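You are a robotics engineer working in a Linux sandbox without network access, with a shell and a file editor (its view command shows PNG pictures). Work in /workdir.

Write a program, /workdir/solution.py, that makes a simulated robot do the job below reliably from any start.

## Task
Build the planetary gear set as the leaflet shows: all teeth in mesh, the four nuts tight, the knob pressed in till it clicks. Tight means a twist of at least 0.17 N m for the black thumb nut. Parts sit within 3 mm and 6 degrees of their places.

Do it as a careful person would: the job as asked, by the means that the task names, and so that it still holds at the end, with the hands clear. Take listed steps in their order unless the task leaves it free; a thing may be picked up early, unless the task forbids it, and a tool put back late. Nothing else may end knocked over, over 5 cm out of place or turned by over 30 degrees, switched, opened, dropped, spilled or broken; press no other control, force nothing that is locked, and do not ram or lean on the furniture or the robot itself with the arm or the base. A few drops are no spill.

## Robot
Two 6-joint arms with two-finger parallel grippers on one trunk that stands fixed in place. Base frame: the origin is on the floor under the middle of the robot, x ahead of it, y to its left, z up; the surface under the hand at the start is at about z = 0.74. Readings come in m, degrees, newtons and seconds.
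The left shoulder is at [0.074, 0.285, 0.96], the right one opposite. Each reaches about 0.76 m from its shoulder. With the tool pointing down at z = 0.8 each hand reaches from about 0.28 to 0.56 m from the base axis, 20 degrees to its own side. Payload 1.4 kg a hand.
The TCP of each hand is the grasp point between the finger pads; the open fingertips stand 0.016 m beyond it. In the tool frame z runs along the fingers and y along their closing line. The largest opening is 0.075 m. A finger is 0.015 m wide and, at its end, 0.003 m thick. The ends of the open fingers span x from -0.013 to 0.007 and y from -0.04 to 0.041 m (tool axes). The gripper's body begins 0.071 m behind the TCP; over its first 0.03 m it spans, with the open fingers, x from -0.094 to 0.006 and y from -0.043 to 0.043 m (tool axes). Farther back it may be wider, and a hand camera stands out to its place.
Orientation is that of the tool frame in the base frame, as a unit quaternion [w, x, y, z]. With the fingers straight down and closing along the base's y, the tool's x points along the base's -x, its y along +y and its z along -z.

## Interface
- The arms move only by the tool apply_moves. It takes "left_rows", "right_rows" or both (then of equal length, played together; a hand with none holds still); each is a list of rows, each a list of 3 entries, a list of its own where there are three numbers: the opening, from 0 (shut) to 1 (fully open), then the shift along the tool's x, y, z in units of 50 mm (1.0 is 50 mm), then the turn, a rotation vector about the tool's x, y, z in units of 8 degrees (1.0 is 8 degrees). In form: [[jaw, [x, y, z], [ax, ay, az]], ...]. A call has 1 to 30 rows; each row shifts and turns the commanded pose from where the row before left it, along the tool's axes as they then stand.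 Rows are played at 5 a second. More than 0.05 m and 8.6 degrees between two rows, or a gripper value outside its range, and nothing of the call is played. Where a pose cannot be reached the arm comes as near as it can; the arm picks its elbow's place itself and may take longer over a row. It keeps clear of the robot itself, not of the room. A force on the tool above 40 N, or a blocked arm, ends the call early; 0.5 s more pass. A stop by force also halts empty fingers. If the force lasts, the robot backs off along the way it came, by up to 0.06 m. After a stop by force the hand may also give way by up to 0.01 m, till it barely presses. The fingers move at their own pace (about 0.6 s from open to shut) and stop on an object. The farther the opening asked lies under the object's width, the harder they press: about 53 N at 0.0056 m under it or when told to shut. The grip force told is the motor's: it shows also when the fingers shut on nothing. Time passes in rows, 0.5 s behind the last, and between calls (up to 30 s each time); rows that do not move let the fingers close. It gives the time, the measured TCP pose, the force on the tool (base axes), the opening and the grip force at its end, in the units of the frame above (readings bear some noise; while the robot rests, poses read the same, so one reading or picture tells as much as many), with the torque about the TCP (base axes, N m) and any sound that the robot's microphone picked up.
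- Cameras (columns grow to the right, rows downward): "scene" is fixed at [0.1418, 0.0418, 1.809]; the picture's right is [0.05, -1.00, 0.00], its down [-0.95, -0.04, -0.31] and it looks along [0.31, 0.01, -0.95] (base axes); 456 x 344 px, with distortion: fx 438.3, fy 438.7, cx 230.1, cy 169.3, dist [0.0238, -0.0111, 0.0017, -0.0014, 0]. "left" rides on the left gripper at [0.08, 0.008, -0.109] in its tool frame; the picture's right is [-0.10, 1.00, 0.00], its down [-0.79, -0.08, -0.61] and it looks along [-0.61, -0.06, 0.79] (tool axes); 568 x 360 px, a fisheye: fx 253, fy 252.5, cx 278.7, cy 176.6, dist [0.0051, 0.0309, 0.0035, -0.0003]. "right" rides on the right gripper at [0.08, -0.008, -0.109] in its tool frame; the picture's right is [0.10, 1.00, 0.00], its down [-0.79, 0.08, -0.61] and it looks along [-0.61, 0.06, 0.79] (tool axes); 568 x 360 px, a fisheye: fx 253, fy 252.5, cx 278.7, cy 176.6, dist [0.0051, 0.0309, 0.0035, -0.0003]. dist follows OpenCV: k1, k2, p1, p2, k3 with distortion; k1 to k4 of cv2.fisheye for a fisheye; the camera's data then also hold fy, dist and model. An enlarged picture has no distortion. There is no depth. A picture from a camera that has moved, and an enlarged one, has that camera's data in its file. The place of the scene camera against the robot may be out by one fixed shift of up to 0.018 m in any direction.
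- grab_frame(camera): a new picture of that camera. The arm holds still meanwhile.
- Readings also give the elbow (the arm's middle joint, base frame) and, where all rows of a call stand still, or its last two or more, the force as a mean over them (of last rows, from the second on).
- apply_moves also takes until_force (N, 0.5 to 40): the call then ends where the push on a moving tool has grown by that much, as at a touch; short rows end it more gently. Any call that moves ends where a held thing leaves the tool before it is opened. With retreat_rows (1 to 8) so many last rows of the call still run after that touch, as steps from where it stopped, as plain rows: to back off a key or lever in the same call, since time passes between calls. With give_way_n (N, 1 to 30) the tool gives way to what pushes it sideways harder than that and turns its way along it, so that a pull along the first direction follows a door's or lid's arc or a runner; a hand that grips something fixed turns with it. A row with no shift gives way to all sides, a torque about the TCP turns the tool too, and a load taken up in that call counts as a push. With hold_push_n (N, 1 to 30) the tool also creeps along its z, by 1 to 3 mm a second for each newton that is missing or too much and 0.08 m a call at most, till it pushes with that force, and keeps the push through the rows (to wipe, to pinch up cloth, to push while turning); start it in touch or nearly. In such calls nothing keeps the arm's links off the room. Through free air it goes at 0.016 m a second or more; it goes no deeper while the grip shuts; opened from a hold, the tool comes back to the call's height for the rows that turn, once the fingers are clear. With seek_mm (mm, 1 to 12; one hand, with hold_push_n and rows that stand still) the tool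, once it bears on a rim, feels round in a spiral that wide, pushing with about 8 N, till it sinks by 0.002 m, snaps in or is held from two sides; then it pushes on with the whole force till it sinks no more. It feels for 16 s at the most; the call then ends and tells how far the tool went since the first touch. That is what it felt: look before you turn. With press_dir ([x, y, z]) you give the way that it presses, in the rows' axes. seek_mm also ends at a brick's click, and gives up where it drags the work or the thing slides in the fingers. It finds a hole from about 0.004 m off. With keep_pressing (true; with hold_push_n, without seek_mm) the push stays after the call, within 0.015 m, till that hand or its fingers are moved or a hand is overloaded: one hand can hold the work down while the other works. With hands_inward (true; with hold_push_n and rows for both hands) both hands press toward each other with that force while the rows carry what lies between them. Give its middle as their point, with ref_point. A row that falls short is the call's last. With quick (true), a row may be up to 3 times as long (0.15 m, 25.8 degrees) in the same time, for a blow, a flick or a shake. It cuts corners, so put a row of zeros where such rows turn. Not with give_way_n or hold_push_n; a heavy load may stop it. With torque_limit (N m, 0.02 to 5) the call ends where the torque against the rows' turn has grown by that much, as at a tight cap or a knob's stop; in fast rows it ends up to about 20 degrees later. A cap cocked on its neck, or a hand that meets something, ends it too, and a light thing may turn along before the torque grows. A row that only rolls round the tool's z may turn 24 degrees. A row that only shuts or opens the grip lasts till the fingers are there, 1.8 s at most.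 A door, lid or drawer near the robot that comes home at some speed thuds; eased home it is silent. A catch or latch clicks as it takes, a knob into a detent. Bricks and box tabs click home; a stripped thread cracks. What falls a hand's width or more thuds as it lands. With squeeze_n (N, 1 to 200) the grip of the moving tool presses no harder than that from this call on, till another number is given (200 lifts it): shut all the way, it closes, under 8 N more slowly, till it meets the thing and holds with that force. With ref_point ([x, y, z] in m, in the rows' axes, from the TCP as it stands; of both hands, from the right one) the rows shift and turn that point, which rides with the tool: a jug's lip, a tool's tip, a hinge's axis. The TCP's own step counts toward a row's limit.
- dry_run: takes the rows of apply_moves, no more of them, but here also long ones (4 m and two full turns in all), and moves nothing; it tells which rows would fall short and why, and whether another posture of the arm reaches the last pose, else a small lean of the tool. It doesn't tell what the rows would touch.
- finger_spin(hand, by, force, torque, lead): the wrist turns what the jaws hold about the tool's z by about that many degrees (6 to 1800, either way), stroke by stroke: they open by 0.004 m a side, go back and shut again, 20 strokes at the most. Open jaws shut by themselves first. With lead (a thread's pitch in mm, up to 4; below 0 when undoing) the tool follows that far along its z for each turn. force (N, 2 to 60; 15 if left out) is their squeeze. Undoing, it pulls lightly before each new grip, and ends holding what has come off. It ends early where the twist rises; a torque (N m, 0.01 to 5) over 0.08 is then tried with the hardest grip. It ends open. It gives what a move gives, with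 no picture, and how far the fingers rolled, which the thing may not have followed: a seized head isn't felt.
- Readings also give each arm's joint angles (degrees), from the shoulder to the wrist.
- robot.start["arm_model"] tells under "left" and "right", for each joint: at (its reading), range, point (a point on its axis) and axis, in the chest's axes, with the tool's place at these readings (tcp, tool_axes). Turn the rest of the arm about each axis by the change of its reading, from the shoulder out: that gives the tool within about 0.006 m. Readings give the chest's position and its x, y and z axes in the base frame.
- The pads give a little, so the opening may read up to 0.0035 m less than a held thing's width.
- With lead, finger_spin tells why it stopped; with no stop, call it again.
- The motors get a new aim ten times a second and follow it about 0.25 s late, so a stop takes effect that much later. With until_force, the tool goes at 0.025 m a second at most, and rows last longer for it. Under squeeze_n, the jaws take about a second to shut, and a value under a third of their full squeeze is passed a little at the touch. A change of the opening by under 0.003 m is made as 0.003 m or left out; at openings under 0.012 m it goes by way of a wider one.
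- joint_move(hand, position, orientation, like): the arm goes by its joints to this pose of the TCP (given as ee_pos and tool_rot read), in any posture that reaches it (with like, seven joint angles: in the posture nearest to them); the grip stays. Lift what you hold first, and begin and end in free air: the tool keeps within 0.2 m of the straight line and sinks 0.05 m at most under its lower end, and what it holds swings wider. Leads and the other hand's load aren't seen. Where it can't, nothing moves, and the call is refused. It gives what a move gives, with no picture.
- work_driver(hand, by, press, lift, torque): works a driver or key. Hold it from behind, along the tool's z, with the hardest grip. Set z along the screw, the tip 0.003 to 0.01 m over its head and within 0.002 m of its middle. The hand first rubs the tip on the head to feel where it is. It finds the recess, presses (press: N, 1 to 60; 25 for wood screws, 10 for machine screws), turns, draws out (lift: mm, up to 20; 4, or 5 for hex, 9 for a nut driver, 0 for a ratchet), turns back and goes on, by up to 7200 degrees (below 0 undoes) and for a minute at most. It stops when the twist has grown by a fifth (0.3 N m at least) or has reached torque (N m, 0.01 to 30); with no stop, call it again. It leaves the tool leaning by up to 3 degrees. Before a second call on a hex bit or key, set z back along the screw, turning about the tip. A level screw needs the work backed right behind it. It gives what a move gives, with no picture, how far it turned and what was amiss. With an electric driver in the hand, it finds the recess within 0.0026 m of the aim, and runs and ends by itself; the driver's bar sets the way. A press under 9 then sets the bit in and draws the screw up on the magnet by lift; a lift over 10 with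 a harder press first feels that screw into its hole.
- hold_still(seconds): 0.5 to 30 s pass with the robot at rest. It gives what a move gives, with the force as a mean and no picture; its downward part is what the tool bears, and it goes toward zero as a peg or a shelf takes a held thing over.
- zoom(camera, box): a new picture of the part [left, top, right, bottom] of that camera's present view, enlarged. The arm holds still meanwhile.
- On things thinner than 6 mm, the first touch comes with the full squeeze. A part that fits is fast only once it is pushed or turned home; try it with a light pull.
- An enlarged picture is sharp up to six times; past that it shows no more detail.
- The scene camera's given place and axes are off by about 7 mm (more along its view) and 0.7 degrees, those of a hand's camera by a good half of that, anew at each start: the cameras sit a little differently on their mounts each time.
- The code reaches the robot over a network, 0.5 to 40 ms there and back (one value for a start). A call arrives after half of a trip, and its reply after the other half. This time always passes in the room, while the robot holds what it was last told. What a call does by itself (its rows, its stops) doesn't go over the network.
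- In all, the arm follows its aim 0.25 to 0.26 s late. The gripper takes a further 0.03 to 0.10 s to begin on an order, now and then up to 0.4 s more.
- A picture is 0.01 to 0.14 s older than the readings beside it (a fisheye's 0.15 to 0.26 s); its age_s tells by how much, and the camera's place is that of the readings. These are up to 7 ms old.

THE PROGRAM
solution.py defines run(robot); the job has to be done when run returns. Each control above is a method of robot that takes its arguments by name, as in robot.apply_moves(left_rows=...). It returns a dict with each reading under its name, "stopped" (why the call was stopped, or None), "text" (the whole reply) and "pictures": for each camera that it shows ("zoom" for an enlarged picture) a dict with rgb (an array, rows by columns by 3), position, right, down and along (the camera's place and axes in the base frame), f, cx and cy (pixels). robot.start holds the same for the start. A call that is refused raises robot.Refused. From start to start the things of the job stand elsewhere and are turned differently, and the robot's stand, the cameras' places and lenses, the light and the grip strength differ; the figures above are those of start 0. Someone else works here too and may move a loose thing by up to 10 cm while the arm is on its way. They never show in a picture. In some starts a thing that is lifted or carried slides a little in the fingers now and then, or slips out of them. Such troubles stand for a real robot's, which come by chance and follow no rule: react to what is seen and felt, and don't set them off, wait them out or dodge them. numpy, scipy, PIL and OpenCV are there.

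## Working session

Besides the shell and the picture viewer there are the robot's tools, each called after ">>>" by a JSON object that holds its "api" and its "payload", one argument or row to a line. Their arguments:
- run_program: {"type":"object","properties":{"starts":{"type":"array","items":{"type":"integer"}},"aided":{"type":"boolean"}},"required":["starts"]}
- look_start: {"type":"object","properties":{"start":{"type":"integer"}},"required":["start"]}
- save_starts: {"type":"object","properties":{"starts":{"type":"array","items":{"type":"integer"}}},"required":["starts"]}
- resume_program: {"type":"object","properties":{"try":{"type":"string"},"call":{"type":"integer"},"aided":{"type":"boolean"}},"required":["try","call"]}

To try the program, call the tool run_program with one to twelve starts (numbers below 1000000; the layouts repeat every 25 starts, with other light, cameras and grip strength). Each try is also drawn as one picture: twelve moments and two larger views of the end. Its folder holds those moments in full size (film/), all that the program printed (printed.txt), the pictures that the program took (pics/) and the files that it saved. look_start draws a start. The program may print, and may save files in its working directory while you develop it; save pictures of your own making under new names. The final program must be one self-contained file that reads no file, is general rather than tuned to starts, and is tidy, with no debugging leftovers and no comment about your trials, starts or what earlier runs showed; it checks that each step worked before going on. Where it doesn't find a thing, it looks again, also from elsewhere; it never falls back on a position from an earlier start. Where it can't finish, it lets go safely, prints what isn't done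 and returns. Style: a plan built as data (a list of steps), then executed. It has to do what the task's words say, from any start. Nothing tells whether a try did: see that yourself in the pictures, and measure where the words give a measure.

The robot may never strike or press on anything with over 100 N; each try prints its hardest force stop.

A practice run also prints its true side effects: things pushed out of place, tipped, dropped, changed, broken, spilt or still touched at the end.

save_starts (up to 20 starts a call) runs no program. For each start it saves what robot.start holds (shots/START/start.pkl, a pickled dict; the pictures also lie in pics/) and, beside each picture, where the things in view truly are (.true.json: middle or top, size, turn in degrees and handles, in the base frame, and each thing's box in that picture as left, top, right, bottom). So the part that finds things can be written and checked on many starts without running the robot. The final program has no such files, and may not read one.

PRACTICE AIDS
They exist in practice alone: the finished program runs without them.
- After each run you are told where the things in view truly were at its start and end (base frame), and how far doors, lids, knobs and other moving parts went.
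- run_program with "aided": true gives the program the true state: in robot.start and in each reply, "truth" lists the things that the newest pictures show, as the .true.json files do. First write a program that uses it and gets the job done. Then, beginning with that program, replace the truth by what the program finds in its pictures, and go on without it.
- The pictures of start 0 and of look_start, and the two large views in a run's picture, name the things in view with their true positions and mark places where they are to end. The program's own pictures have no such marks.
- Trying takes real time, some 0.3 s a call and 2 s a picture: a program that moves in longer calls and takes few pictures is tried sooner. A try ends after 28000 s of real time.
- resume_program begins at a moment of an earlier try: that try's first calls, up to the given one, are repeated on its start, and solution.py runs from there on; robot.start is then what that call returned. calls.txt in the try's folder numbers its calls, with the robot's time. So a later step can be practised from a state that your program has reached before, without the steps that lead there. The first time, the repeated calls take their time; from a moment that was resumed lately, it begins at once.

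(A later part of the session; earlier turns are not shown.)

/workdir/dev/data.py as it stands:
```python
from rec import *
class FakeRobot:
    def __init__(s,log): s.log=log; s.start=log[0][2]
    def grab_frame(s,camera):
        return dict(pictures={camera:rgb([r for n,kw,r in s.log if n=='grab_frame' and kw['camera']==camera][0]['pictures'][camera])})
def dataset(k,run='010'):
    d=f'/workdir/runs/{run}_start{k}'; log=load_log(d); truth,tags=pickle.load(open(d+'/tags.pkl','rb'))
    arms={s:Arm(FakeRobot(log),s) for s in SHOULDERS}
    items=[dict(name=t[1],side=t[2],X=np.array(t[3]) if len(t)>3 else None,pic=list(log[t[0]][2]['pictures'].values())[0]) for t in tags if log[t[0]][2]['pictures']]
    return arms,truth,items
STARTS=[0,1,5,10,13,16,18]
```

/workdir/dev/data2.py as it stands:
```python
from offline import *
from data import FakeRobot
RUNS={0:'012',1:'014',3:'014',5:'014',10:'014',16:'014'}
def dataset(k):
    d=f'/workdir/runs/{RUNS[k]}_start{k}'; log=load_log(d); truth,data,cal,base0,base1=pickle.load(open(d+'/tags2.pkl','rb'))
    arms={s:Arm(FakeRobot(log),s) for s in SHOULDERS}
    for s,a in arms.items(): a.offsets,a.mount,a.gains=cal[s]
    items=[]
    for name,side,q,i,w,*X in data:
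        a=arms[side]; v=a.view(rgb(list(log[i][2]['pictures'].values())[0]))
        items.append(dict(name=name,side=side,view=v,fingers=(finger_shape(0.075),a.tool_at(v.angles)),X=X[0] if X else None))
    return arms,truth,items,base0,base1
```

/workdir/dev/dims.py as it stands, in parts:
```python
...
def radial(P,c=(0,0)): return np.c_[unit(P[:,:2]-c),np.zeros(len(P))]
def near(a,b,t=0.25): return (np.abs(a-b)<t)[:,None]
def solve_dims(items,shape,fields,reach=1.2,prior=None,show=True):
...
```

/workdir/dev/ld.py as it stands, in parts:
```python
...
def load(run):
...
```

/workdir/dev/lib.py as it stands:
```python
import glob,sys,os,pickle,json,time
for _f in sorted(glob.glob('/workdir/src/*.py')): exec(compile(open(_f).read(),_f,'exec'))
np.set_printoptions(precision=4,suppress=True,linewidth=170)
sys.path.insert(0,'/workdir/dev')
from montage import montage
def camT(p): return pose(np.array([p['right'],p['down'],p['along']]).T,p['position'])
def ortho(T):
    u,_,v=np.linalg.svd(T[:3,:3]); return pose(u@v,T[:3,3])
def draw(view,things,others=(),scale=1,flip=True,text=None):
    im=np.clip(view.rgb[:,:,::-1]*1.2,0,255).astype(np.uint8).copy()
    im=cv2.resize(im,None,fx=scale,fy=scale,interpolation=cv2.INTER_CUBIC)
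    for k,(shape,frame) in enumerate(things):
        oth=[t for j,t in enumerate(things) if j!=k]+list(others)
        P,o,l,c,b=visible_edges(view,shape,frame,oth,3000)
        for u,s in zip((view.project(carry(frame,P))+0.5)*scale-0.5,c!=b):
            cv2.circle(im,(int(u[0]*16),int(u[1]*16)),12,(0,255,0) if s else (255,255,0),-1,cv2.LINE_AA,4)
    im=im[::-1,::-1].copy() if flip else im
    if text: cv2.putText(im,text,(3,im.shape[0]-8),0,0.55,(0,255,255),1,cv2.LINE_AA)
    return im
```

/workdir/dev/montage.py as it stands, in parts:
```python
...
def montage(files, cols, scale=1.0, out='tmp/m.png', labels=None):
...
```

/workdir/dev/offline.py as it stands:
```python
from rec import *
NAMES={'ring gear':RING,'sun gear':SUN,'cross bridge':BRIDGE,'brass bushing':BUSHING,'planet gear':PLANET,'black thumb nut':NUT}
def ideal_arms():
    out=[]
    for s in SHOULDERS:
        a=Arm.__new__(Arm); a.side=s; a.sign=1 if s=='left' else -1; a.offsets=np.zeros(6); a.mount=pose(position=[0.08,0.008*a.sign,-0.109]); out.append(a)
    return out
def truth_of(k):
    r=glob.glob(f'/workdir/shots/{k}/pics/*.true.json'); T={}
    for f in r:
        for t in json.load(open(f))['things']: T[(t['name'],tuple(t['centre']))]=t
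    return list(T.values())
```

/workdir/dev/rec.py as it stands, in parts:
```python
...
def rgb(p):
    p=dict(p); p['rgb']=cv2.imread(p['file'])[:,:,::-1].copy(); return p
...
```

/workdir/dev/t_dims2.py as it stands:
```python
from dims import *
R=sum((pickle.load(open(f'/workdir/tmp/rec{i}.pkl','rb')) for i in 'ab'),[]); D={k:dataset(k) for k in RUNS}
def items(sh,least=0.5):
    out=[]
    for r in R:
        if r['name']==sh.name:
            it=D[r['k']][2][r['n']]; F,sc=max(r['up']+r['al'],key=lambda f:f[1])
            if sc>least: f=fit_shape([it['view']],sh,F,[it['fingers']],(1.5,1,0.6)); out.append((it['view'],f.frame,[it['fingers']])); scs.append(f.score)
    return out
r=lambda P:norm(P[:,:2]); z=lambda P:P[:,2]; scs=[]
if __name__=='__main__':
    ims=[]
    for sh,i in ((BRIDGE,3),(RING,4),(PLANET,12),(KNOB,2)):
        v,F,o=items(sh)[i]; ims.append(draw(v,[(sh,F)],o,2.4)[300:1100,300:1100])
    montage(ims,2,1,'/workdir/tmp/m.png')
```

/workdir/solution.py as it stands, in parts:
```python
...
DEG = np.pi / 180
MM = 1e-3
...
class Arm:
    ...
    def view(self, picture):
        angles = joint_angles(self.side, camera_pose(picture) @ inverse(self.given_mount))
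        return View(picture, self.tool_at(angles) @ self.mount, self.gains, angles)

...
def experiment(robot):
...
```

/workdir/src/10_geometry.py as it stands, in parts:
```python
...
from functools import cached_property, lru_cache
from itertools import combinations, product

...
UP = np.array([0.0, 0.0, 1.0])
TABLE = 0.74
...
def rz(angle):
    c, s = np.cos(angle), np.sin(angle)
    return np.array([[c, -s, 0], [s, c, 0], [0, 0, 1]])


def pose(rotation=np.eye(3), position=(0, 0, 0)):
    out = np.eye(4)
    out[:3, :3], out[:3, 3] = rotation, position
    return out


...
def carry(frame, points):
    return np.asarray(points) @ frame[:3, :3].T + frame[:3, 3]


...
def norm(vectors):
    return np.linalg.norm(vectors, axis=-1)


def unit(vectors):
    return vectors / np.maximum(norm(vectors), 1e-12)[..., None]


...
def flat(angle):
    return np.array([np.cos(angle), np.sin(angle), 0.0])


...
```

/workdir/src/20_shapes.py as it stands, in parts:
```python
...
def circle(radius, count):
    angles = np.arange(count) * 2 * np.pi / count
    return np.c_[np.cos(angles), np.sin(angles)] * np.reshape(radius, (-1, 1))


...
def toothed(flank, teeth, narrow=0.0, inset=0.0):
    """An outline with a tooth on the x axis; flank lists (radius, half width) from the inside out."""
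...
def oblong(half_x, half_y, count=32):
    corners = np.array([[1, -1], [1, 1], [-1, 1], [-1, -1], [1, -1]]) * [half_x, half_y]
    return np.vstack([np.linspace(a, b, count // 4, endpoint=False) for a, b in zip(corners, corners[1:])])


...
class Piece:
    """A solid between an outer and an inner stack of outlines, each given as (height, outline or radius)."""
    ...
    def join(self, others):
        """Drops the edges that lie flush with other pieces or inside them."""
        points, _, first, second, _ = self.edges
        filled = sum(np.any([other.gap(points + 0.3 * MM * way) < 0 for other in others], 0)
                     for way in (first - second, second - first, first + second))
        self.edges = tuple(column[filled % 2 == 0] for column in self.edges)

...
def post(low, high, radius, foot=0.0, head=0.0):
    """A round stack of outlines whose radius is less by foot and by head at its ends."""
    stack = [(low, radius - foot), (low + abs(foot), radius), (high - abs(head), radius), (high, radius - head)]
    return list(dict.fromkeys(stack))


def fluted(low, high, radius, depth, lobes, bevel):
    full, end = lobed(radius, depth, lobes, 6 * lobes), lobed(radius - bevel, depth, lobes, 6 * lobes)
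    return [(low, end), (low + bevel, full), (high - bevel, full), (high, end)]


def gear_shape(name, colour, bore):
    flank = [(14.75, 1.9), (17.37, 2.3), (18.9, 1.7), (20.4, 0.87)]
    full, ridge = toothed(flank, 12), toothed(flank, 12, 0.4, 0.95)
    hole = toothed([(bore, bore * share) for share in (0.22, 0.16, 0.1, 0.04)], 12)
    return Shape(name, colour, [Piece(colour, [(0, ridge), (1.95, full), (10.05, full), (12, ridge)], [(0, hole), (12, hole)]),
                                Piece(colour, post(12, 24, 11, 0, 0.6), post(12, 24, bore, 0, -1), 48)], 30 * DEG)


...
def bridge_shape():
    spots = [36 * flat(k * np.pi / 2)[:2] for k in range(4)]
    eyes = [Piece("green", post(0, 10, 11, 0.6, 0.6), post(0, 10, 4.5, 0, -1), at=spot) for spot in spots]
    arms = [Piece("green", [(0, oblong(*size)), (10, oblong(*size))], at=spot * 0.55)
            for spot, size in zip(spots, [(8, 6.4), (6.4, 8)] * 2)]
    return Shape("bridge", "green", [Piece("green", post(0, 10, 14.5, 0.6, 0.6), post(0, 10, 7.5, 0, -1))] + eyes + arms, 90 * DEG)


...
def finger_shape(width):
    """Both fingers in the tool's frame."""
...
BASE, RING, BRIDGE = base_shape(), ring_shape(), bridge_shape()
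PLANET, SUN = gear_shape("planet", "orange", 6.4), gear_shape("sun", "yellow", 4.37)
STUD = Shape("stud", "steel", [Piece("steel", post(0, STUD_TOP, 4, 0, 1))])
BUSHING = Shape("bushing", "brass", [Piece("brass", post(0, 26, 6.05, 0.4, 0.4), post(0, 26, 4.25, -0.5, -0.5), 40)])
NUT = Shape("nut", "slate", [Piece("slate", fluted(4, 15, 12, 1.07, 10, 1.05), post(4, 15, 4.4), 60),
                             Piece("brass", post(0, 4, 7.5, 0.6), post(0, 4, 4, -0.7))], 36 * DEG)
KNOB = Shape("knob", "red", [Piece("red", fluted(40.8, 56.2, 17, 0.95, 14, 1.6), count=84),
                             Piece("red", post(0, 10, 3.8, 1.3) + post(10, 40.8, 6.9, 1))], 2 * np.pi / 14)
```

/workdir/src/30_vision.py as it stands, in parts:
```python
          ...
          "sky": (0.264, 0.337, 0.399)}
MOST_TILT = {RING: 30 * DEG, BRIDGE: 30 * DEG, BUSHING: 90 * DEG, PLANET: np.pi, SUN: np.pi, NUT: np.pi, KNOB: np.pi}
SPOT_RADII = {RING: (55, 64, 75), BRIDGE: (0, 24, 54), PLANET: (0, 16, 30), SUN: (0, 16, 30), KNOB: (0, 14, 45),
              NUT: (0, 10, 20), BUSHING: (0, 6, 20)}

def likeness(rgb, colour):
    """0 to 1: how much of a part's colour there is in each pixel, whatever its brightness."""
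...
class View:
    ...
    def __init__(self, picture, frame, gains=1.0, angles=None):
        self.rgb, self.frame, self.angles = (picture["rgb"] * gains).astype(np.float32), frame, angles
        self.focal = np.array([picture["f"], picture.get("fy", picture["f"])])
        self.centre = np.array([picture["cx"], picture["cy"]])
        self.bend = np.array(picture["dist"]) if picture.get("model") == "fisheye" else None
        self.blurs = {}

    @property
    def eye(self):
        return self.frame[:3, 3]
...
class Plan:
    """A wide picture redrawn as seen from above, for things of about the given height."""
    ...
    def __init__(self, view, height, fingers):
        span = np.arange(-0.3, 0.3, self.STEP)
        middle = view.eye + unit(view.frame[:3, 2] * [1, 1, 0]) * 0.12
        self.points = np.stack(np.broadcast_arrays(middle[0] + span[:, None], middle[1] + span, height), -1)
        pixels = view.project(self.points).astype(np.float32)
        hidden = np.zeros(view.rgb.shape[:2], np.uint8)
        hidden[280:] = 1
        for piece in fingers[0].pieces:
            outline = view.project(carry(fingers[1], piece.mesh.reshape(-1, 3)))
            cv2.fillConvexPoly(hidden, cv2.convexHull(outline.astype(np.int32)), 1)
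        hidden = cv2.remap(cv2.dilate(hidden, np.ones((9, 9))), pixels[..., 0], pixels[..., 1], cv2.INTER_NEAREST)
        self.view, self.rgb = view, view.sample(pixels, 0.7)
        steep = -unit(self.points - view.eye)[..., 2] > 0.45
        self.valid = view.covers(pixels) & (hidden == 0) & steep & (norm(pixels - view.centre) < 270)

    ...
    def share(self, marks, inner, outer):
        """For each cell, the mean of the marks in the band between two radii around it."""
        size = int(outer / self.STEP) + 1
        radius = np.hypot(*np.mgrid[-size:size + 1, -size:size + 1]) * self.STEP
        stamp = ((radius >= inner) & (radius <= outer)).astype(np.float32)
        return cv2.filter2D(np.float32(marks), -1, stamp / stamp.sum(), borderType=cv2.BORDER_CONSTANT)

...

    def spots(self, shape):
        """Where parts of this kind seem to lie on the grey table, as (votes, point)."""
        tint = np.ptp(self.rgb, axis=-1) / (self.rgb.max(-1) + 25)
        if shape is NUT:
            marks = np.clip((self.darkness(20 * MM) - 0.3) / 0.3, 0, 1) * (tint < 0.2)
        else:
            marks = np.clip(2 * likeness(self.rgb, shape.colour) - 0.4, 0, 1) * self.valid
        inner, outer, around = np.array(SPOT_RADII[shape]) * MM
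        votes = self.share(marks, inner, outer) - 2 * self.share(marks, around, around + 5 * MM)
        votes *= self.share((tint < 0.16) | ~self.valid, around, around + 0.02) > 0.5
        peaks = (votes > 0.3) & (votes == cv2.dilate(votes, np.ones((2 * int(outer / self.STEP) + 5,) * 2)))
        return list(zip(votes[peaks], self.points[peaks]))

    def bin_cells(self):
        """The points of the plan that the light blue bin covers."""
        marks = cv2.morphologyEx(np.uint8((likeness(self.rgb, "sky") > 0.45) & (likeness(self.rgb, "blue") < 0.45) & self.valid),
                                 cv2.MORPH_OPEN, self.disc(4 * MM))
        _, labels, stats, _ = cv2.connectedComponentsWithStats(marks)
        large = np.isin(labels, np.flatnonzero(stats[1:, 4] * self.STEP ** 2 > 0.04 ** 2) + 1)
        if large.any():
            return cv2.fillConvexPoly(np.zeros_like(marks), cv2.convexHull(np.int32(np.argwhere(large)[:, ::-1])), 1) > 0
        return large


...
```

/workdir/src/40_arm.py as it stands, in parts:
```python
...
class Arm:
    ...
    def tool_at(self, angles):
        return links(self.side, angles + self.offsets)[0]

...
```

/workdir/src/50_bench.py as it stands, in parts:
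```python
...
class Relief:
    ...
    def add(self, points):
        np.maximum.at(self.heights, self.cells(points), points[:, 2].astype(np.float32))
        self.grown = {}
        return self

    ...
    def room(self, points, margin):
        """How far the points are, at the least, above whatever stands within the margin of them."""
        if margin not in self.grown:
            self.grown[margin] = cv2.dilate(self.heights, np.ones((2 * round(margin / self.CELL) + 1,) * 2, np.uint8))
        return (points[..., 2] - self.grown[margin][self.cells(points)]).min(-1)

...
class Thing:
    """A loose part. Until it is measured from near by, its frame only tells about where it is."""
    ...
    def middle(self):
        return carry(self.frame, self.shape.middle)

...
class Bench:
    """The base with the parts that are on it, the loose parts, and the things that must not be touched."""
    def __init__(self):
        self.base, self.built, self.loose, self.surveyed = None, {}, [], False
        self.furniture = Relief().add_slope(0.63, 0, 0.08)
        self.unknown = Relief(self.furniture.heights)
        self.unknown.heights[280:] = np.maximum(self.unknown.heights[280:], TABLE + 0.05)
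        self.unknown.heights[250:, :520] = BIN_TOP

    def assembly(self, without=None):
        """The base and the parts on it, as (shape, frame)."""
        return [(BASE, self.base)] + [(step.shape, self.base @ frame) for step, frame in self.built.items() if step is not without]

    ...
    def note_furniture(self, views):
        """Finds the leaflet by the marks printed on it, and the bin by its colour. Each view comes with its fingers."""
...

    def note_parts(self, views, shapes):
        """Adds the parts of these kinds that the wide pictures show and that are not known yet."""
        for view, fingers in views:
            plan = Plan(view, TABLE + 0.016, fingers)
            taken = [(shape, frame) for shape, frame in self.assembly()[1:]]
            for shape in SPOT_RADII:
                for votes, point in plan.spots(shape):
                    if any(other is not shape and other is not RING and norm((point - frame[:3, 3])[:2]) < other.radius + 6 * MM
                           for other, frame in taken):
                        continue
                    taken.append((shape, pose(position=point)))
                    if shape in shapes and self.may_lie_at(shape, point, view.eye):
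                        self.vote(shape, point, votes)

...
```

View /workdir/tmp/m.png

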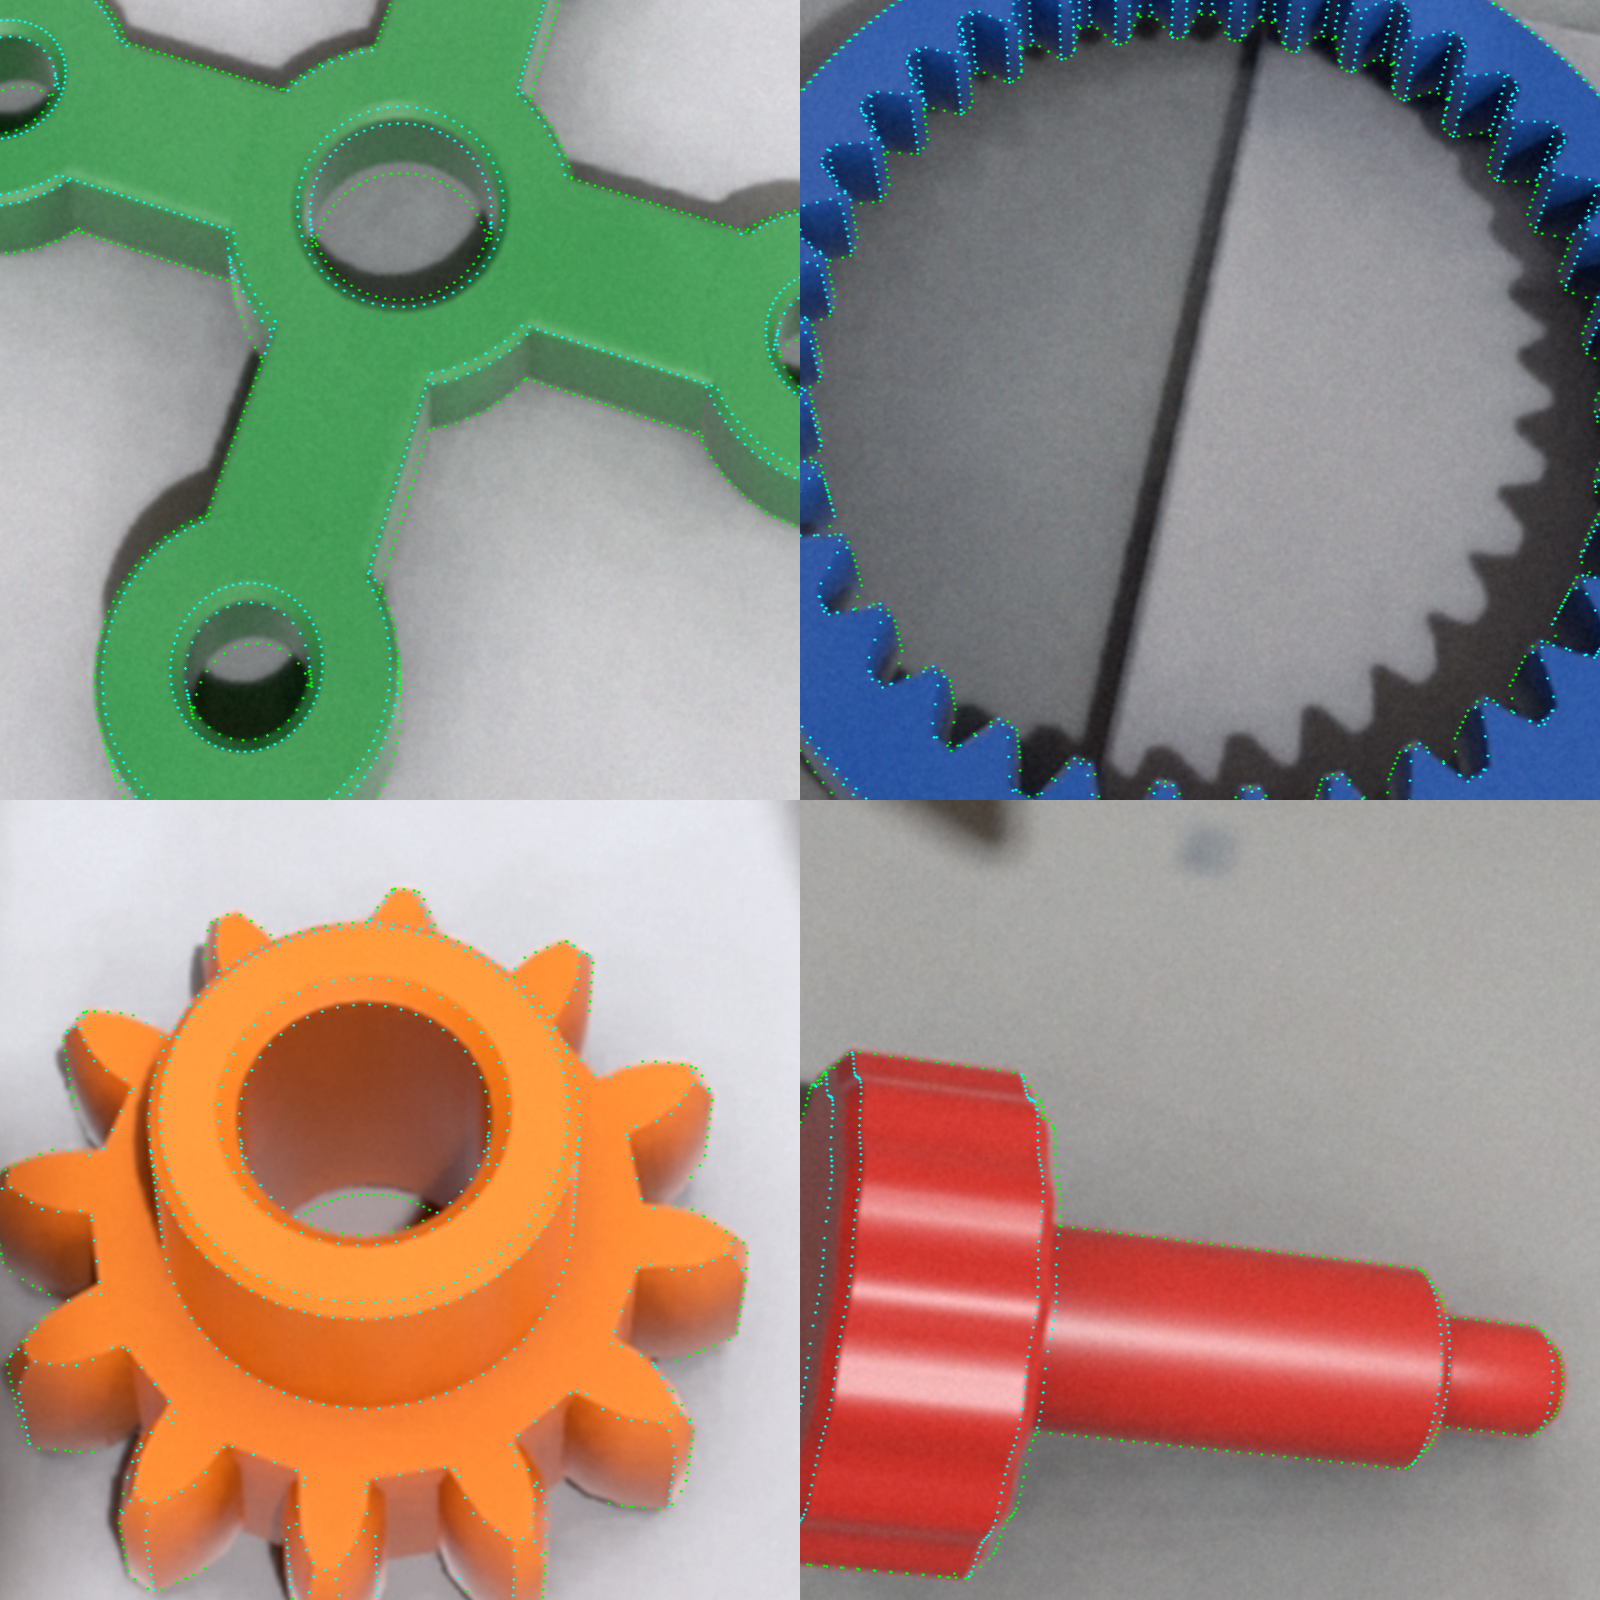

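```bash
cd /workdir && export OMP_NUM_THREADS=1 OPENBLAS_NUM_THREADS=1 && python - <<'E'
s=open('src/20_shapes.py').read()
s=s.replace('post(0, 10, 4.5, 0, -1), at=spot)','post(0, 10, 4.5, -1, -1), at=spot)').replace('post(0, 10, 7.5, 0, -1))]','post(0, 10, 7.9, -1, -1))]')
s=s.replace('''Piece("green", [(0, oblong(*size)), (10, oblong(*size))], at=spot * 0.55)
            for spot, size in zip(spots, [(8, 6.4), (6.4, 8)] * 2)]''','''Piece("green", [(z, oblong(*(size + r))) for z, r in post(0, 10, 0, 0.6, 0.6)], at=spot * 0.55)
            for spot, size in zip(spots, np.array([(8.5, 6.5), (6.5, 8.5)] * 2))]''')
s=s.replace('''    hole = toothed([(bore, bore * share) for share in (0.22, 0.16, 0.1, 0.04)], 12)
''','''    mouth, hole = (toothed([(r, r * share) for share in (0.22, 0.16, 0.1, 0.04)], 12) for r in (bore + 1, bore))
''').replace('[(0, hole), (12, hole)]),','[(0, mouth), (1, hole), (12, hole)]),')
open('src/20_shapes.py','w').write(s)
E
cd dev && python - <<'E'
from t_dims2 import *
C=np.array([36*flat(k*np.pi/2)[:2] for k in range(4)])
def c(P): return C[norm(P[:,None,:2]-C).argmin(1)]
e=lambda P:norm(P[:,:2]-c(P))
def armside(P):
    a=np.abs(P[:,:2]); m=a.min(1); on=(m>5.8)&(m<6.55)&(r(P)>14.6)&(e(P)>11.1); return np.c_[np.sign(P[:,:2])*(a==m[:,None]),np.zeros(len(P))]*on[:,None]
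solve_dims(items(BRIDGE),BRIDGE,{'hole':lambda P:radial(P)*(r(P)<9)[:,None],'hub':lambda P:radial(P)*((r(P)>13.8)&(r(P)<14.55))[:,None],'eyehole':lambda P:radial(P,c(P))*(e(P)<5.6)[:,None],
 'eye':lambda P:radial(P,c(P))*((e(P)>10.3)&(e(P)<11.05))[:,None],'arm':armside,'holecham':lambda P:radial(P)*near(r(P),8.9,.1)+radial(P,c(P))*near(e(P),5.5,.1)}); print(np.round(scs,2)); scs.clear()
solve_dims(items(BUSHING),BUSHING,{'out':lambda P:radial(P)*(r(P)>5.5)[:,None],'in':lambda P:radial(P)*(r(P)<5)[:,None],'bev':lambda P:-radial(P)*near(r(P),5.65,.05),'inbev':lambda P:radial(P)*near(r(P),4.75,.05)})
solve_dims(items(KNOB),KNOB,{'tip_r':lambda P:radial(P)*(r(P)<4)[:,None],'shaft_r':lambda P:radial(P)*((r(P)>5)&(r(P)<7))[:,None],'tip_len':lambda P:-UP*(z(P)<2)[:,None],'shoulder':lambda P:UP*((z(P)>9.9)&(z(P)<11.1))[:,None],'head_top':lambda P:UP*(z(P)>54)[:,None]})
for S,b in ((PLANET,6.4),(SUN,4.37)):
  solve_dims(items(S),S,{'bore':lambda P:radial(P)*(r(P)<b+1.1)[:,None],'cham':lambda P:radial(P)*near(r(P),b+1,.05),'hub':lambda P:radial(P)*((r(P)>10.3)&(r(P)<11.1))[:,None],'tip':lambda P:radial(P)*(r(P)>20.2)[:,None],'face':lambda P:UP*((z(P)>10)&(z(P)<12.1))[:,None]})
solve_dims(items(NUT),NUT,{'hole':lambda P:radial(P)*((r(P)<4.5)&(z(P)>5))[:,None],'boss':lambda P:radial(P)*((r(P)>6.5)&(r(P)<8))[:,None],'bosshole':lambda P:radial(P)*((r(P)<5)&(z(P)<3))[:,None],'neck':lambda P:UP*((z(P)>3.9)&(z(P)<5.2))[:,None]})
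E
```

```text
bridge 12 {'hole': '+0.07(0.04)', 'hub': '+0.02(0.05)', 'eyehole': '+0.04(0.03)', 'eye': '+0.01(0.02)', 'arm': '+0.01(0.03)', 'holecham': '-0.01(0.04)'}
[0.68 0.73 0.59 0.63 0.6  0.65 0.64 0.67 0.66 0.76 0.63 0.72]
bushing 48 {'out': '+0.15(0.06)', 'in': '+0.08(0.05)', 'bev': '-0.09(0.04)', 'inbev': '-0.14(0.05)'}
knob 6 {'tip_r': '+0.02(0.08)', 'shaft_r': '-0.01(0.05)', 'tip_len': '+0.55(0.25)', 'shoulder': '-0.36(0.20)', 'head_top': '-0.21(0.11)'}
planet 48 {'bore': '+0.14(0.03)', 'cham': '-0.01(0.04)', 'hub': '+0.01(0.02)', 'tip': '-0.00(0.02)', 'face': '-0.00(0.03)'}
sun 12 {'bore': '-0.04(0.06)', 'cham': '+0.03(0.09)', 'hub': '+0.02(0.04)', 'tip': '-0.02(0.05)', 'face': '+0.08(0.14)'}
nut 46 {'hole': '-0.07(0.03)', 'boss': '+0.41(0.07)', 'bosshole': '+0.35(0.07)', 'neck': '-0.13(0.05)'}
```

```bash
cd /workdir && export OMP_NUM_THREADS=1 OPENBLAS_NUM_THREADS=1 && python - <<'E'
s=open('src/20_shapes.py').read()
s=s.replace('post(0, 10, 7.9, -1, -1)','post(0, 10, 8, -1, -1)').replace('"orange", 6.4)','"orange", 6.5)').replace('"yellow", 4.37)','"yellow", 4.3)')
s=s.replace('post(0, 26, 6.05, 0.4, 0.4), post(0, 26, 4.25, -0.5, -0.5)','post(0, 26, 6.17, 0.35, 0.35), post(0, 26, 4.3, -0.35, -0.35)')
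s=s.replace('post(4, 15, 4.4), 60)','post(4, 15, 4.3), 60)').replace('post(0, 4, 7.5, 0.6), post(0, 4, 4, -0.7)','post(0, 4, 8, 0.7), post(0, 4, 4.3, -0.7)')
s=s.replace('fluted(40.8, 56.2, 17','fluted(41.3, 56.4, 17').replace('post(10, 40.8, 6.9, 1)','post(10, 41.3, 6.9, 1)')
open('src/20_shapes.py','w').write(s.rstrip()+'\n\n\n')
E
cat > dev/build.py <<'E'
"""build.py final | build.py dev [experiment.py];  lines ending in #dev are left out of the final program"""
import glob,sys
text=''.join(open(f).read() for f in sorted(glob.glob('/workdir/src/*.py')))
if sys.argv[1]!='final':
    for f in sys.argv[2:]: text+='\n\n'+open(f).read()
    text+=open('/workdir/dev/harness.py').read()
else: text=''.join(l for l in text.splitlines(True) if not l.rstrip().endswith('#dev'))
compile(text,'solution.py','exec')
open('/workdir/solution.py','w').write(text.rstrip()+'\n')
E
cat > dev/harness.py <<'E'


# ======== dev harness (not part of the final program)
import pickle as _pickle, time as _time, traceback as _tb, os as _os, glob as _glob, gzip as _gzip
np.set_printoptions(precision=4, suppress=True, linewidth=190)
_REC = [None]


def note(*words):
    def show(w):
        if isinstance(w, (float, np.floating)): return f"{w:.2f}"
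        if isinstance(w, np.ndarray): return "[" + " ".join(f"{x:.1f}" for x in w.ravel()) + "]"
        return str(w)
    with open("notes.txt", "a") as f: f.write(f"{len(_REC[0].log) - 1} " + " ".join(map(show, words)) + "\n")


def keep(tag, view, things, score=0.0):
    """Remembers a fit so that it can be drawn or redone offline."""
    _REC[0].fits.append((len(_REC[0].log) - 1, tag, view.number, view.frame, [(s.name, f) for s, f in things], score))


def gap6(d): return np.array(d) / np.repeat([MM, DEG], 3)


class _Saver(_pickle.Pickler):
    def persistent_id(self, o):
        if isinstance(o, Shape): return "shape", o.name
        if isinstance(o, Step): return "step", PLAN.index(o)
        if isinstance(o, Recorder): return "robot", 0
        if isinstance(o, type) and globals().get(o.__name__) is o: return "class", o.__name__


class _Loader(_pickle.Unpickler):
    def persistent_load(self, pid):
        kind, key = pid
        return {"shape": lambda: globals()[key.upper()], "step": lambda: PLAN[key], "robot": lambda: _REC[0], "class": lambda: globals()[key]}[kind]()


def checkpoint(builder):
    for r in (builder.bench.furniture, builder.bench.unknown): r.grown = {}
    with _gzip.open(f"state_{len(_REC[0].log) - 1}.pkl", "wb", 1) as f: _Saver(f).dump(builder)
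    note("CHECKPOINT", len(builder.bench.built), "built")


def restore(run, call):
    with _gzip.open(f"/workdir/runs/{run}/state_{call}.pkl", "rb") as f: return _Loader(f).load()


class Recorder:
    def __init__(self, robot):
        self._robot, self.start, self.Refused, self.fits, self.pictures = robot, robot.start, robot.Refused, [], 0
        self.log = [("start", {}, self._strip(robot.start))]

    def _strip(self, r):
        r = dict(r)
        r["pictures"] = {c: {k: v for k, v in p.items() if k != "rgb"} for c, p in r.get("pictures", {}).items()}
        return r

    def __getattr__(self, name):
        def call(**kw):
            r = getattr(self._robot, name)(**kw)
            for p in r.get("pictures", {}).values(): p["number"] = len(self.log)
            self.log.append((name, kw, self._strip(r)))
            return r
        return call


_main = globals().get("experiment") or run


def run(robot):
    rec = _REC[0] = Recorder(robot)
    t0, c0 = _time.time(), _time.process_time()
    try:
        _main(rec)
    except BaseException:
        print(_tb.format_exc()[-1500:])
    finally:
        _pickle.dump(rec.log, open("log.pkl", "wb")); _pickle.dump(rec.fits, open("fits.pkl", "wb"))
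        print("calls", len(rec.log), "wall", round(_time.time() - t0), "cpu", round(_time.process_time() - c0))
E
cat >> dev/lib.py <<'E'
def note(*a): pass
def keep(*a): pass
def checkpoint(*a): pass
def gap6(d): return np.array(d)/np.repeat([MM,DEG],3)
E
python - <<'E'
s=open('/workdir/src/30_vision.py').read()
s=s.replace('''        self.blurs = {}

''','''        self.blurs = {}
        self.number = picture.get("number")  #dev

''',1)
open('/workdir/src/30_vision.py','w').write(s)
E
cat dev/t_spots.py | head -30; ls runs | tail -20; head -20 runs/014_start5/calls.txt | cut -c1-150
```

```text
from data import *
cal=pickle.load(open('/workdir/tmp/cal.pkl','rb'))
NAMES={'ring gear':RING,'sun gear':SUN,'cross bridge':BRIDGE,'brass bushing':BUSHING,'planet gear':PLANET,'black thumb nut':NUT}
ims=[]
for k in (0,1,5,10,13,18):
    arms,truth,items=dataset(k); b=[t for t in truth if t['name']=='gear base'][0]
    for s,a in arms.items(): a.offsets,a.mount,a.gains=cal[k][0][s]
    views=[(v:=(a:=arms[it['side']]).view(rgb(it['pic'])),(finger_shape(0.075),a.tool_at(v.angles))) for it in items if it['name']=='survey']
    B=Bench(); B.base=pose(rz(b['yaw']*DEG),[*b['centre'][:2],TABLE])
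    t=time.time(); B.note_furniture(views); t1=time.time(); B.note_parts(views,list(SPOT_RADII)); print(k,round(t1-t,1),round(time.time()-t1,1),end=' | ')
    used=set()
    for t in truth:
        if t['name'] in NAMES:
            c=[(norm((th.middle-t['centre'])[:2]),i) for i,th in enumerate(B.loose) if th.shape is NAMES[t['name']]]
            d,i=min(c) if c else (1,0)
            if d<0.02: used.add(i); print(f"{NAMES[t['name']].name[:3]} {d/MM:.0f}/{B.loose[i].votes:.1f}",end=' ')
            else: print('MISSING',t['name'],t['centre'],end=' ')
    print('\n   extra',[(th.shape.name,th.middle[:2].round(2).tolist(),round(float(th.votes),1)) for i,th in enumerate(B.loose) if i not in used])
    h=B.relief().heights; ims.append(cv2.applyColorMap(np.uint8(np.clip((cv2.dilate(h,np.ones((3,3)))-TABLE)/0.12,0,1)**0.5*255)[::-1,::-1],cv2.COLORMAP_JET))
montage(ims,3,0.36,'/workdir/tmp/m.png')
009_start0
009_start1
009_start2
009_start3
010_start0
010_start1
010_start10
010_start13
010_start16
010_start18
010_start5
011_start0
012_start0
013_start0
014_start1
014_start10
014_start13
014_start16
014_start3
014_start5
1 0.1 s grab_frame
2 0.1 s grab_frame
3 3.9 s apply_moves
4 5.6 s apply_moves
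5 8.0 s apply_moves
6 8.0 s grab_frame
7 8.0 s zoom
8 10.4 s apply_moves
9 12.8 s apply_moves
10 12.8 s grab_frame
11 12.8 s zoom
12 15.2 s apply_moves
13 18.8 s apply_moves
14 18.8 s grab_frame
15 22.1 s apply_moves
16 26.7 s apply_moves
17 26.7 s zoom
18 31.2 s apply_moves
19 31.2 s zoom
20 36.8 s apply_moves
```

```bash
cd /workdir/dev && export OMP_NUM_THREADS=1 OPENBLAS_NUM_THREADS=1 && python - <<'E'
from data2 import *
ims=[]
for k in (3,5,16):
    arms,truth,items,b0,b1=dataset(k); S=[it for it in items if it['name']=='survey']
    for it in (S[2],S[4],S[5],S[7]):
        P=Plan(it['view'],TABLE+0.014,it['fingers']); im=np.uint8(np.clip(P.rgb*1.2,0,255)*(0.4+0.6*P.valid[...,None]))[::-1,::-1,::-1]
        ims.append(im[20:360].copy())
montage(ims,4,1,'/workdir/tmp/m.png')
E
```

```text
(no output)
```

View /workdir/tmp/m.png

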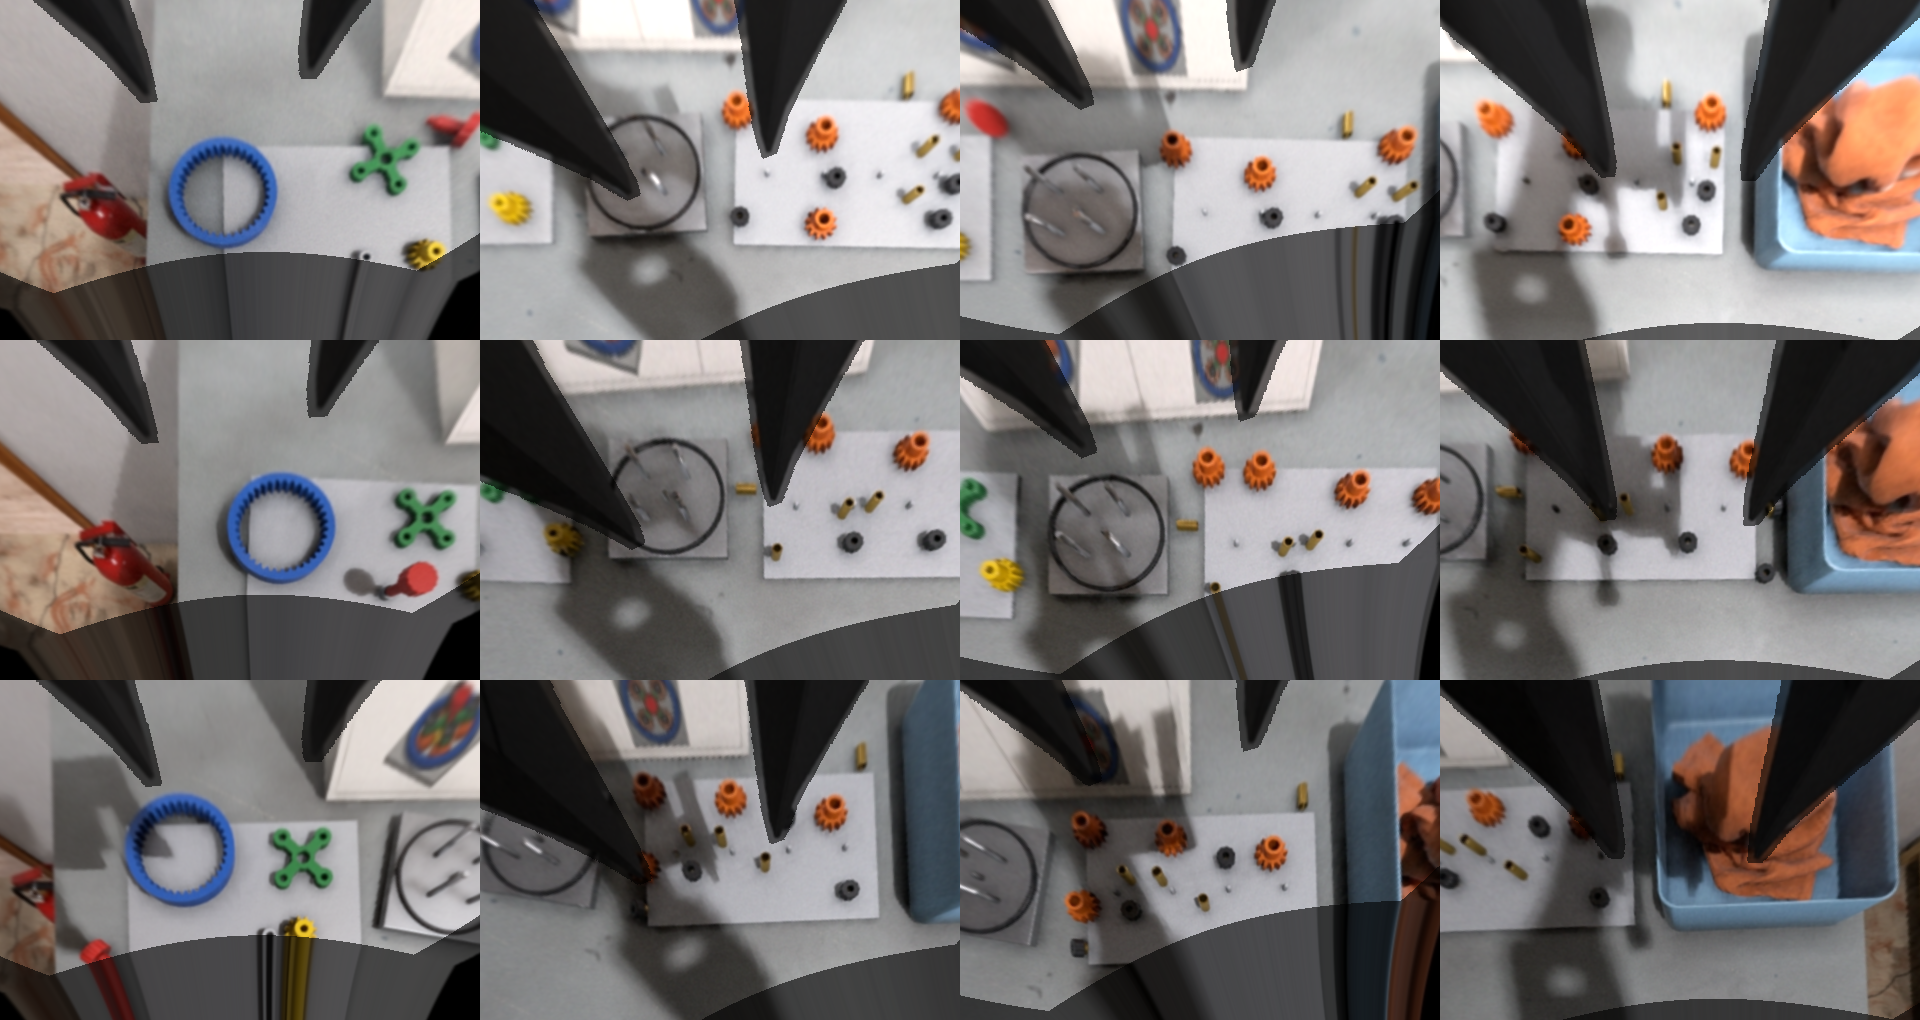

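```bash
cd /workdir && export OMP_NUM_THREADS=1 OPENBLAS_NUM_THREADS=1 && python - <<'E'
s=open('src/30_vision.py').read()
a=s.index('    def spots(self, shape):'); b=s.index('    def bin_cells(self):')
s=s[:a]+'''    def dark_discs(self):
        """For each cell, how much darker a disc the size of a nut is than nearly all sides around it."""
        light = cv2.GaussianBlur(np.log(self.rgb.max(-1) + 10), (0, 0), 1)
        steps = np.round(circle(1 / self.STEP, 16)[:, None] * np.array([[8], [15], [18]]) * MM).astype(int)
        inside, near, far = np.moveaxis([[np.roll(light, step, (0, 1)) for step in ray] for ray in steps], 1, 0)
        contrast = np.sort(np.maximum(near, far) - np.maximum(inside, inside.mean(0)), 0)[2:9].mean(0)
        return np.clip(contrast / 0.6, 0, 1) * self.share(self.tint < 0.2, 0, 0.01) ** 2 * (self.share(self.valid, 0, 0.016) > 0.9)

    def spots(self, shape):
        """Where parts of this kind seem to lie on the grey table, as (votes, point)."""
        inner, outer, around = np.array(SPOT_RADII[shape]) * MM
        if shape is NUT:
            votes = self.share(self.dark_discs(), 0, 2 * MM)
        else:
            rivals = [likeness(self.rgb, other) for other in RIVALS.get(shape.colour, ())]
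            own = likeness(self.rgb, shape.colour)
            marks = np.clip(2 * own - 0.4, 0, 1) * self.valid * np.all([own > rival for rival in rivals], 0)
            votes = self.share(marks, inner, outer) - 2 * self.share(marks, around, around + 5 * MM)
        votes *= self.share((self.tint < 0.16) | ~self.valid, around, around + 0.02) > 0.5
        peaks = (votes > 0.25) & (votes == cv2.dilate(votes, np.ones((2 * int(outer / self.STEP) + 5,) * 2)))
        return list(zip(votes[peaks], self.points[peaks]))

    def shows(self, point):
        cell = np.round((point - self.points[0, 0])[:2] / self.STEP).astype(int)
        return bool((cell > 8).all() and (cell < len(self.valid) - 8).all() and self.valid[cell[0] - 8:cell[0] + 8, cell[1] - 8:cell[1] + 8].all())

'''+s[b:]
s=s.replace('''        steep = -unit(self.points - view.eye)[..., 2] > 0.45
''','''        self.tint = np.ptp(self.rgb, axis=-1) / (self.rgb.max(-1) + 25)
        steep = -unit(self.points - view.eye)[..., 2] > 0.5
''')
s=s.replace('''MOST_TILT = {''','''RIVALS = {"red": ("orange",), "orange": ("red", "brass"), "brass": ("orange",)}
MOST_TILT = {''')
s=s.replace('SUN: (0, 16, 30), KNOB: (0, 14, 45),\n              NUT: (0, 10, 20), BUSHING: (0, 6, 20)}','SUN: (0, 16, 30), KNOB: (0, 14, 55),\n              NUT: (0, 12, 20), BUSHING: (0, 6, 22)}')
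open('src/30_vision.py','w').write(s)
s=open('src/50_bench.py').read()
a=s.index('    def note_parts(self')
s=s[:a]+'''    def note_parts(self, views, wanted):
        """Adds the likeliest unknown parts that wide pictures show, up to the wanted number of each kind."""
        plans = [Plan(view, TABLE + 0.016, fingers) for view, fingers in views]
        for shape in SPOT_RADII:
            missing = wanted.count(shape) - len(self.parts(shape))
            spots = [spot for plan in plans if missing > 0 for spot in plan.spots(shape) if self.in_the_open(spot[1], plan.view.eye)]
            found = []
            while spots:
                best = max(spots, key=lambda spot: spot[0])[1]
                near = [norm(point - best) < 0.012 + shape.size / 4 for _, point in spots]
                votes, points = zip(*compress(spots, near))
                point, spots = np.average(points, 0, votes), list(compress(spots, np.logical_not(near)))
                doubts = sum(other is shape and norm((point - spot)[:2]) < 0.012 + shape.size / 4 for other, spot in self.empty_spots)
                found.append((sum(votes) / (1 + max(len(votes), sum(plan.shows(point) for plan in plans))) / 10 ** doubts, point))
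            for votes, point in sorted(found, key=lambda spot: -spot[0]):
                if len(self.parts(shape)) < wanted.count(shape) and self.is_vacant(point, shape):
                    self.loose.append(Thing(shape, pose(position=[*point[:2], TABLE + 5 * MM]), votes))

    def parts(self, shape):
        return [thing for thing in self.loose if thing.shape is shape]

    def in_the_open(self, point, eye):
        return 0.17 < point[0] < 0.76 and -0.6 < point[1] < 0.72 and self.furniture.room(np.linspace(eye, point, 60), MM) > 0

    def is_vacant(self, point, shape):
        """Whether no known part lies at a point."""
        known = [(thing.shape, thing.frame) for thing in self.loose] + self.assembly()[1:]
        if shape is NUT:
            known += [(BASE, self.base)]
        for other, frame in known:
            distance = norm((point - carry(frame, other.middle))[:2])
            if {RING: 0.045, BASE: 0.06}.get(other, 0) * (other is not shape) <= distance < {BASE: 0.08, BRIDGE: 0.04}.get(other, other.radius + 8 * MM):
                return False
        return True


'''
s=s.replace('''        self.base, self.built, self.loose, self.surveyed = None, {}, [], False
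''','''        self.base, self.built, self.loose, self.empty_spots, self.surveyed = None, {}, [], [], False
''')
open('src/50_bench.py','w').write(s)
s=open('src/10_geometry.py').read()
open('src/10_geometry.py','w').write(s.replace('combinations, product','combinations, compress, product'))
E
cat > dev/t_spots.py <<'E'
import data,data2
from data2 import *
cal=pickle.load(open('/workdir/tmp/cal.pkl','rb'))
WANT=[RING,SUN,BRIDGE,KNOB]+[PLANET,NUT,BUSHING]*4
def sets():
    for k in RUNS:
        arms,truth,items,b0,b1=data2.dataset(k); yield k,truth,b0,[(it['view'],it['fingers']) for it in items if it['name']=='survey']
    for k in (13,18):
        arms,truth,items=data.dataset(k); b=[t for t in truth if t['name']=='gear base'][0]
        for s,a in arms.items(): a.offsets,a.mount,a.gains=cal[k][0][s]
        yield k,truth,pose(rz(b['yaw']*DEG),[*b['centre'][:2],TABLE]),[(v:=(a:=arms[it['side']]).view(rgb(it['pic'])),(finger_shape(0.075),a.tool_at(v.angles))) for it in items if it['name']=='survey']
for k,truth,b0,views in sets():
    B=Bench(); B.base=b0; off=b0[:3,3]-[t for t in truth if t['name']=='gear base'][0]['centre']
    t=time.time(); B.note_furniture(views); t1=time.time(); B.note_parts(views,WANT+list(SPOT_RADII)); print(k,round(t1-t,1),round(time.time()-t1,1),end=' | ')
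    used=set(); least={}
    for t in truth:
        if t['name'] in NAMES:
            c=[(norm((th.middle-t['centre']-off)[:2]),i) for i,th in enumerate(B.loose) if th.shape is NAMES[t['name']]]
            d,i=min(c) if c else (1,0)
            if d<0.022: used.add(i); n=B.loose[i].shape.name[:3]; least[n]=min(least.get(n,9),round(float(B.loose[i].votes),2))
            else: print('MISSING',t['name'],t['centre'],end=' ')
    print(least,'\n   extra',*[(th.shape.name,*th.middle[:2].round(2).tolist(),round(float(th.votes),2)) for i,th in enumerate(B.loose) if i not in used])
E
cd dev && python t_spots.py
```

```text
0 2.7 5.6 | {'rin': 0.53, 'sun': 0.77, 'bri': 0.45, 'bus': 0.63, 'pla': 0.7, 'nut': 0.58} 
   extra ('bridge', 0.5, 0.22, 0.07) ('planet', 0.54, 0.72, 0.15) ('knob', 0.41, 0.23, 0.61) ('knob', 0.46, 0.57, 0.42) ('nut', 0.44, -0.45, 0.38) ('bushing', 0.48, -0.11, 0.1)
1 2.0 4.2 | {'rin': 0.59, 'sun': 0.74, 'bri': 0.46, 'bus': 0.36, 'pla': 0.73, 'nut': 0.45} 
   extra ('knob', 0.33, 0.4, 0.46) ('knob', 0.47, 0.68, 0.25) ('nut', 0.47, -0.3, 0.27) ('bushing', 0.53, -0.28, 0.38)
3 1.9 4.0 | {'rin': 0.66, 'sun': 0.63, 'bri': 0.45, 'bus': 0.55, 'pla': 0.66, 'nut': 0.95} 
   extra ('planet', 0.52, 0.69, 0.16) ('knob', 0.59, 0.15, 0.71) ('knob', 0.47, 0.6, 0.52) ('nut', 0.46, -0.42, 0.37) ('bushing', 0.57, -0.31, 0.16)
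5 2.0 4.4 | MISSING black thumb nut [0.487, -0.439, 0.751] {'rin': 0.73, 'sun': 0.79, 'bri': 0.49, 'bus': 0.67, 'pla': 0.7, 'nut': 0.8} 
   extra ('bridge', 0.55, 0.17, 0.09) ('planet', 0.51, 0.68, 0.16) ('knob', 0.46, 0.26, 0.97) ('knob', 0.46, 0.22, 0.93) ('nut', 0.48, -0.45, 0.63) ('nut', 0.46, 0.3, 0.42) ('bushing', 0.51, -0.08, 0.3)
10 2.6 5.5 | {'rin': 0.73, 'sun': 0.82, 'bri': 0.48, 'bus': 0.65, 'pla': 0.72, 'nut': 0.82} 
   extra ('planet', 0.42, 0.58, 0.15) ('sun', 0.49, 0.18, 0.15) ('knob', 0.41, 0.35, 0.66) ('knob', 0.49, 0.59, 0.47) ('nut', 0.47, -0.4, 0.42) ('bushing', 0.48, -0.07, 0.49)
16 1.9 3.9 | {'rin': 0.63, 'sun': 0.79, 'bri': 0.4, 'bus': 0.72, 'pla': 0.63, 'nut': 0.97} 
   extra ('knob', 0.41, 0.62, 0.63) ('knob', 0.46, 0.69, 0.5) ('nut', 0.45, 0.27, 0.42) ('bushing', 0.41, 0.03, 0.18)
13 2.1 3.9 | {'rin': 0.65, 'sun': 0.8, 'bri': 0.45, 'bus': 0.71, 'pla': 0.73, 'nut': 0.85} 
   extra ('planet', 0.55, 0.62, 0.12) ('knob', 0.62, 0.18, 0.74) ('knob', 0.48, 0.65, 0.4) ('nut', 0.44, -0.34, 0.5)
18 2.7 5.2 | {'rin': 0.36, 'sun': 0.4, 'bri': 0.41, 'bus': 0.27, 'pla': 0.33, 'nut': 0.94} 
   extra ('bridge', 0.6, 0.28, 0.08) ('planet', 0.57, -0.1, 0.33) ('sun', 0.46, 0.2, 0.37) ('knob', 0.45, 0.27, 0.52) ('knob', 0.47, 0.58, 0.31) ('nut', 0.46, -0.13, 0.95) ('bushing', 0.61, -0.05, 0.18)
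```

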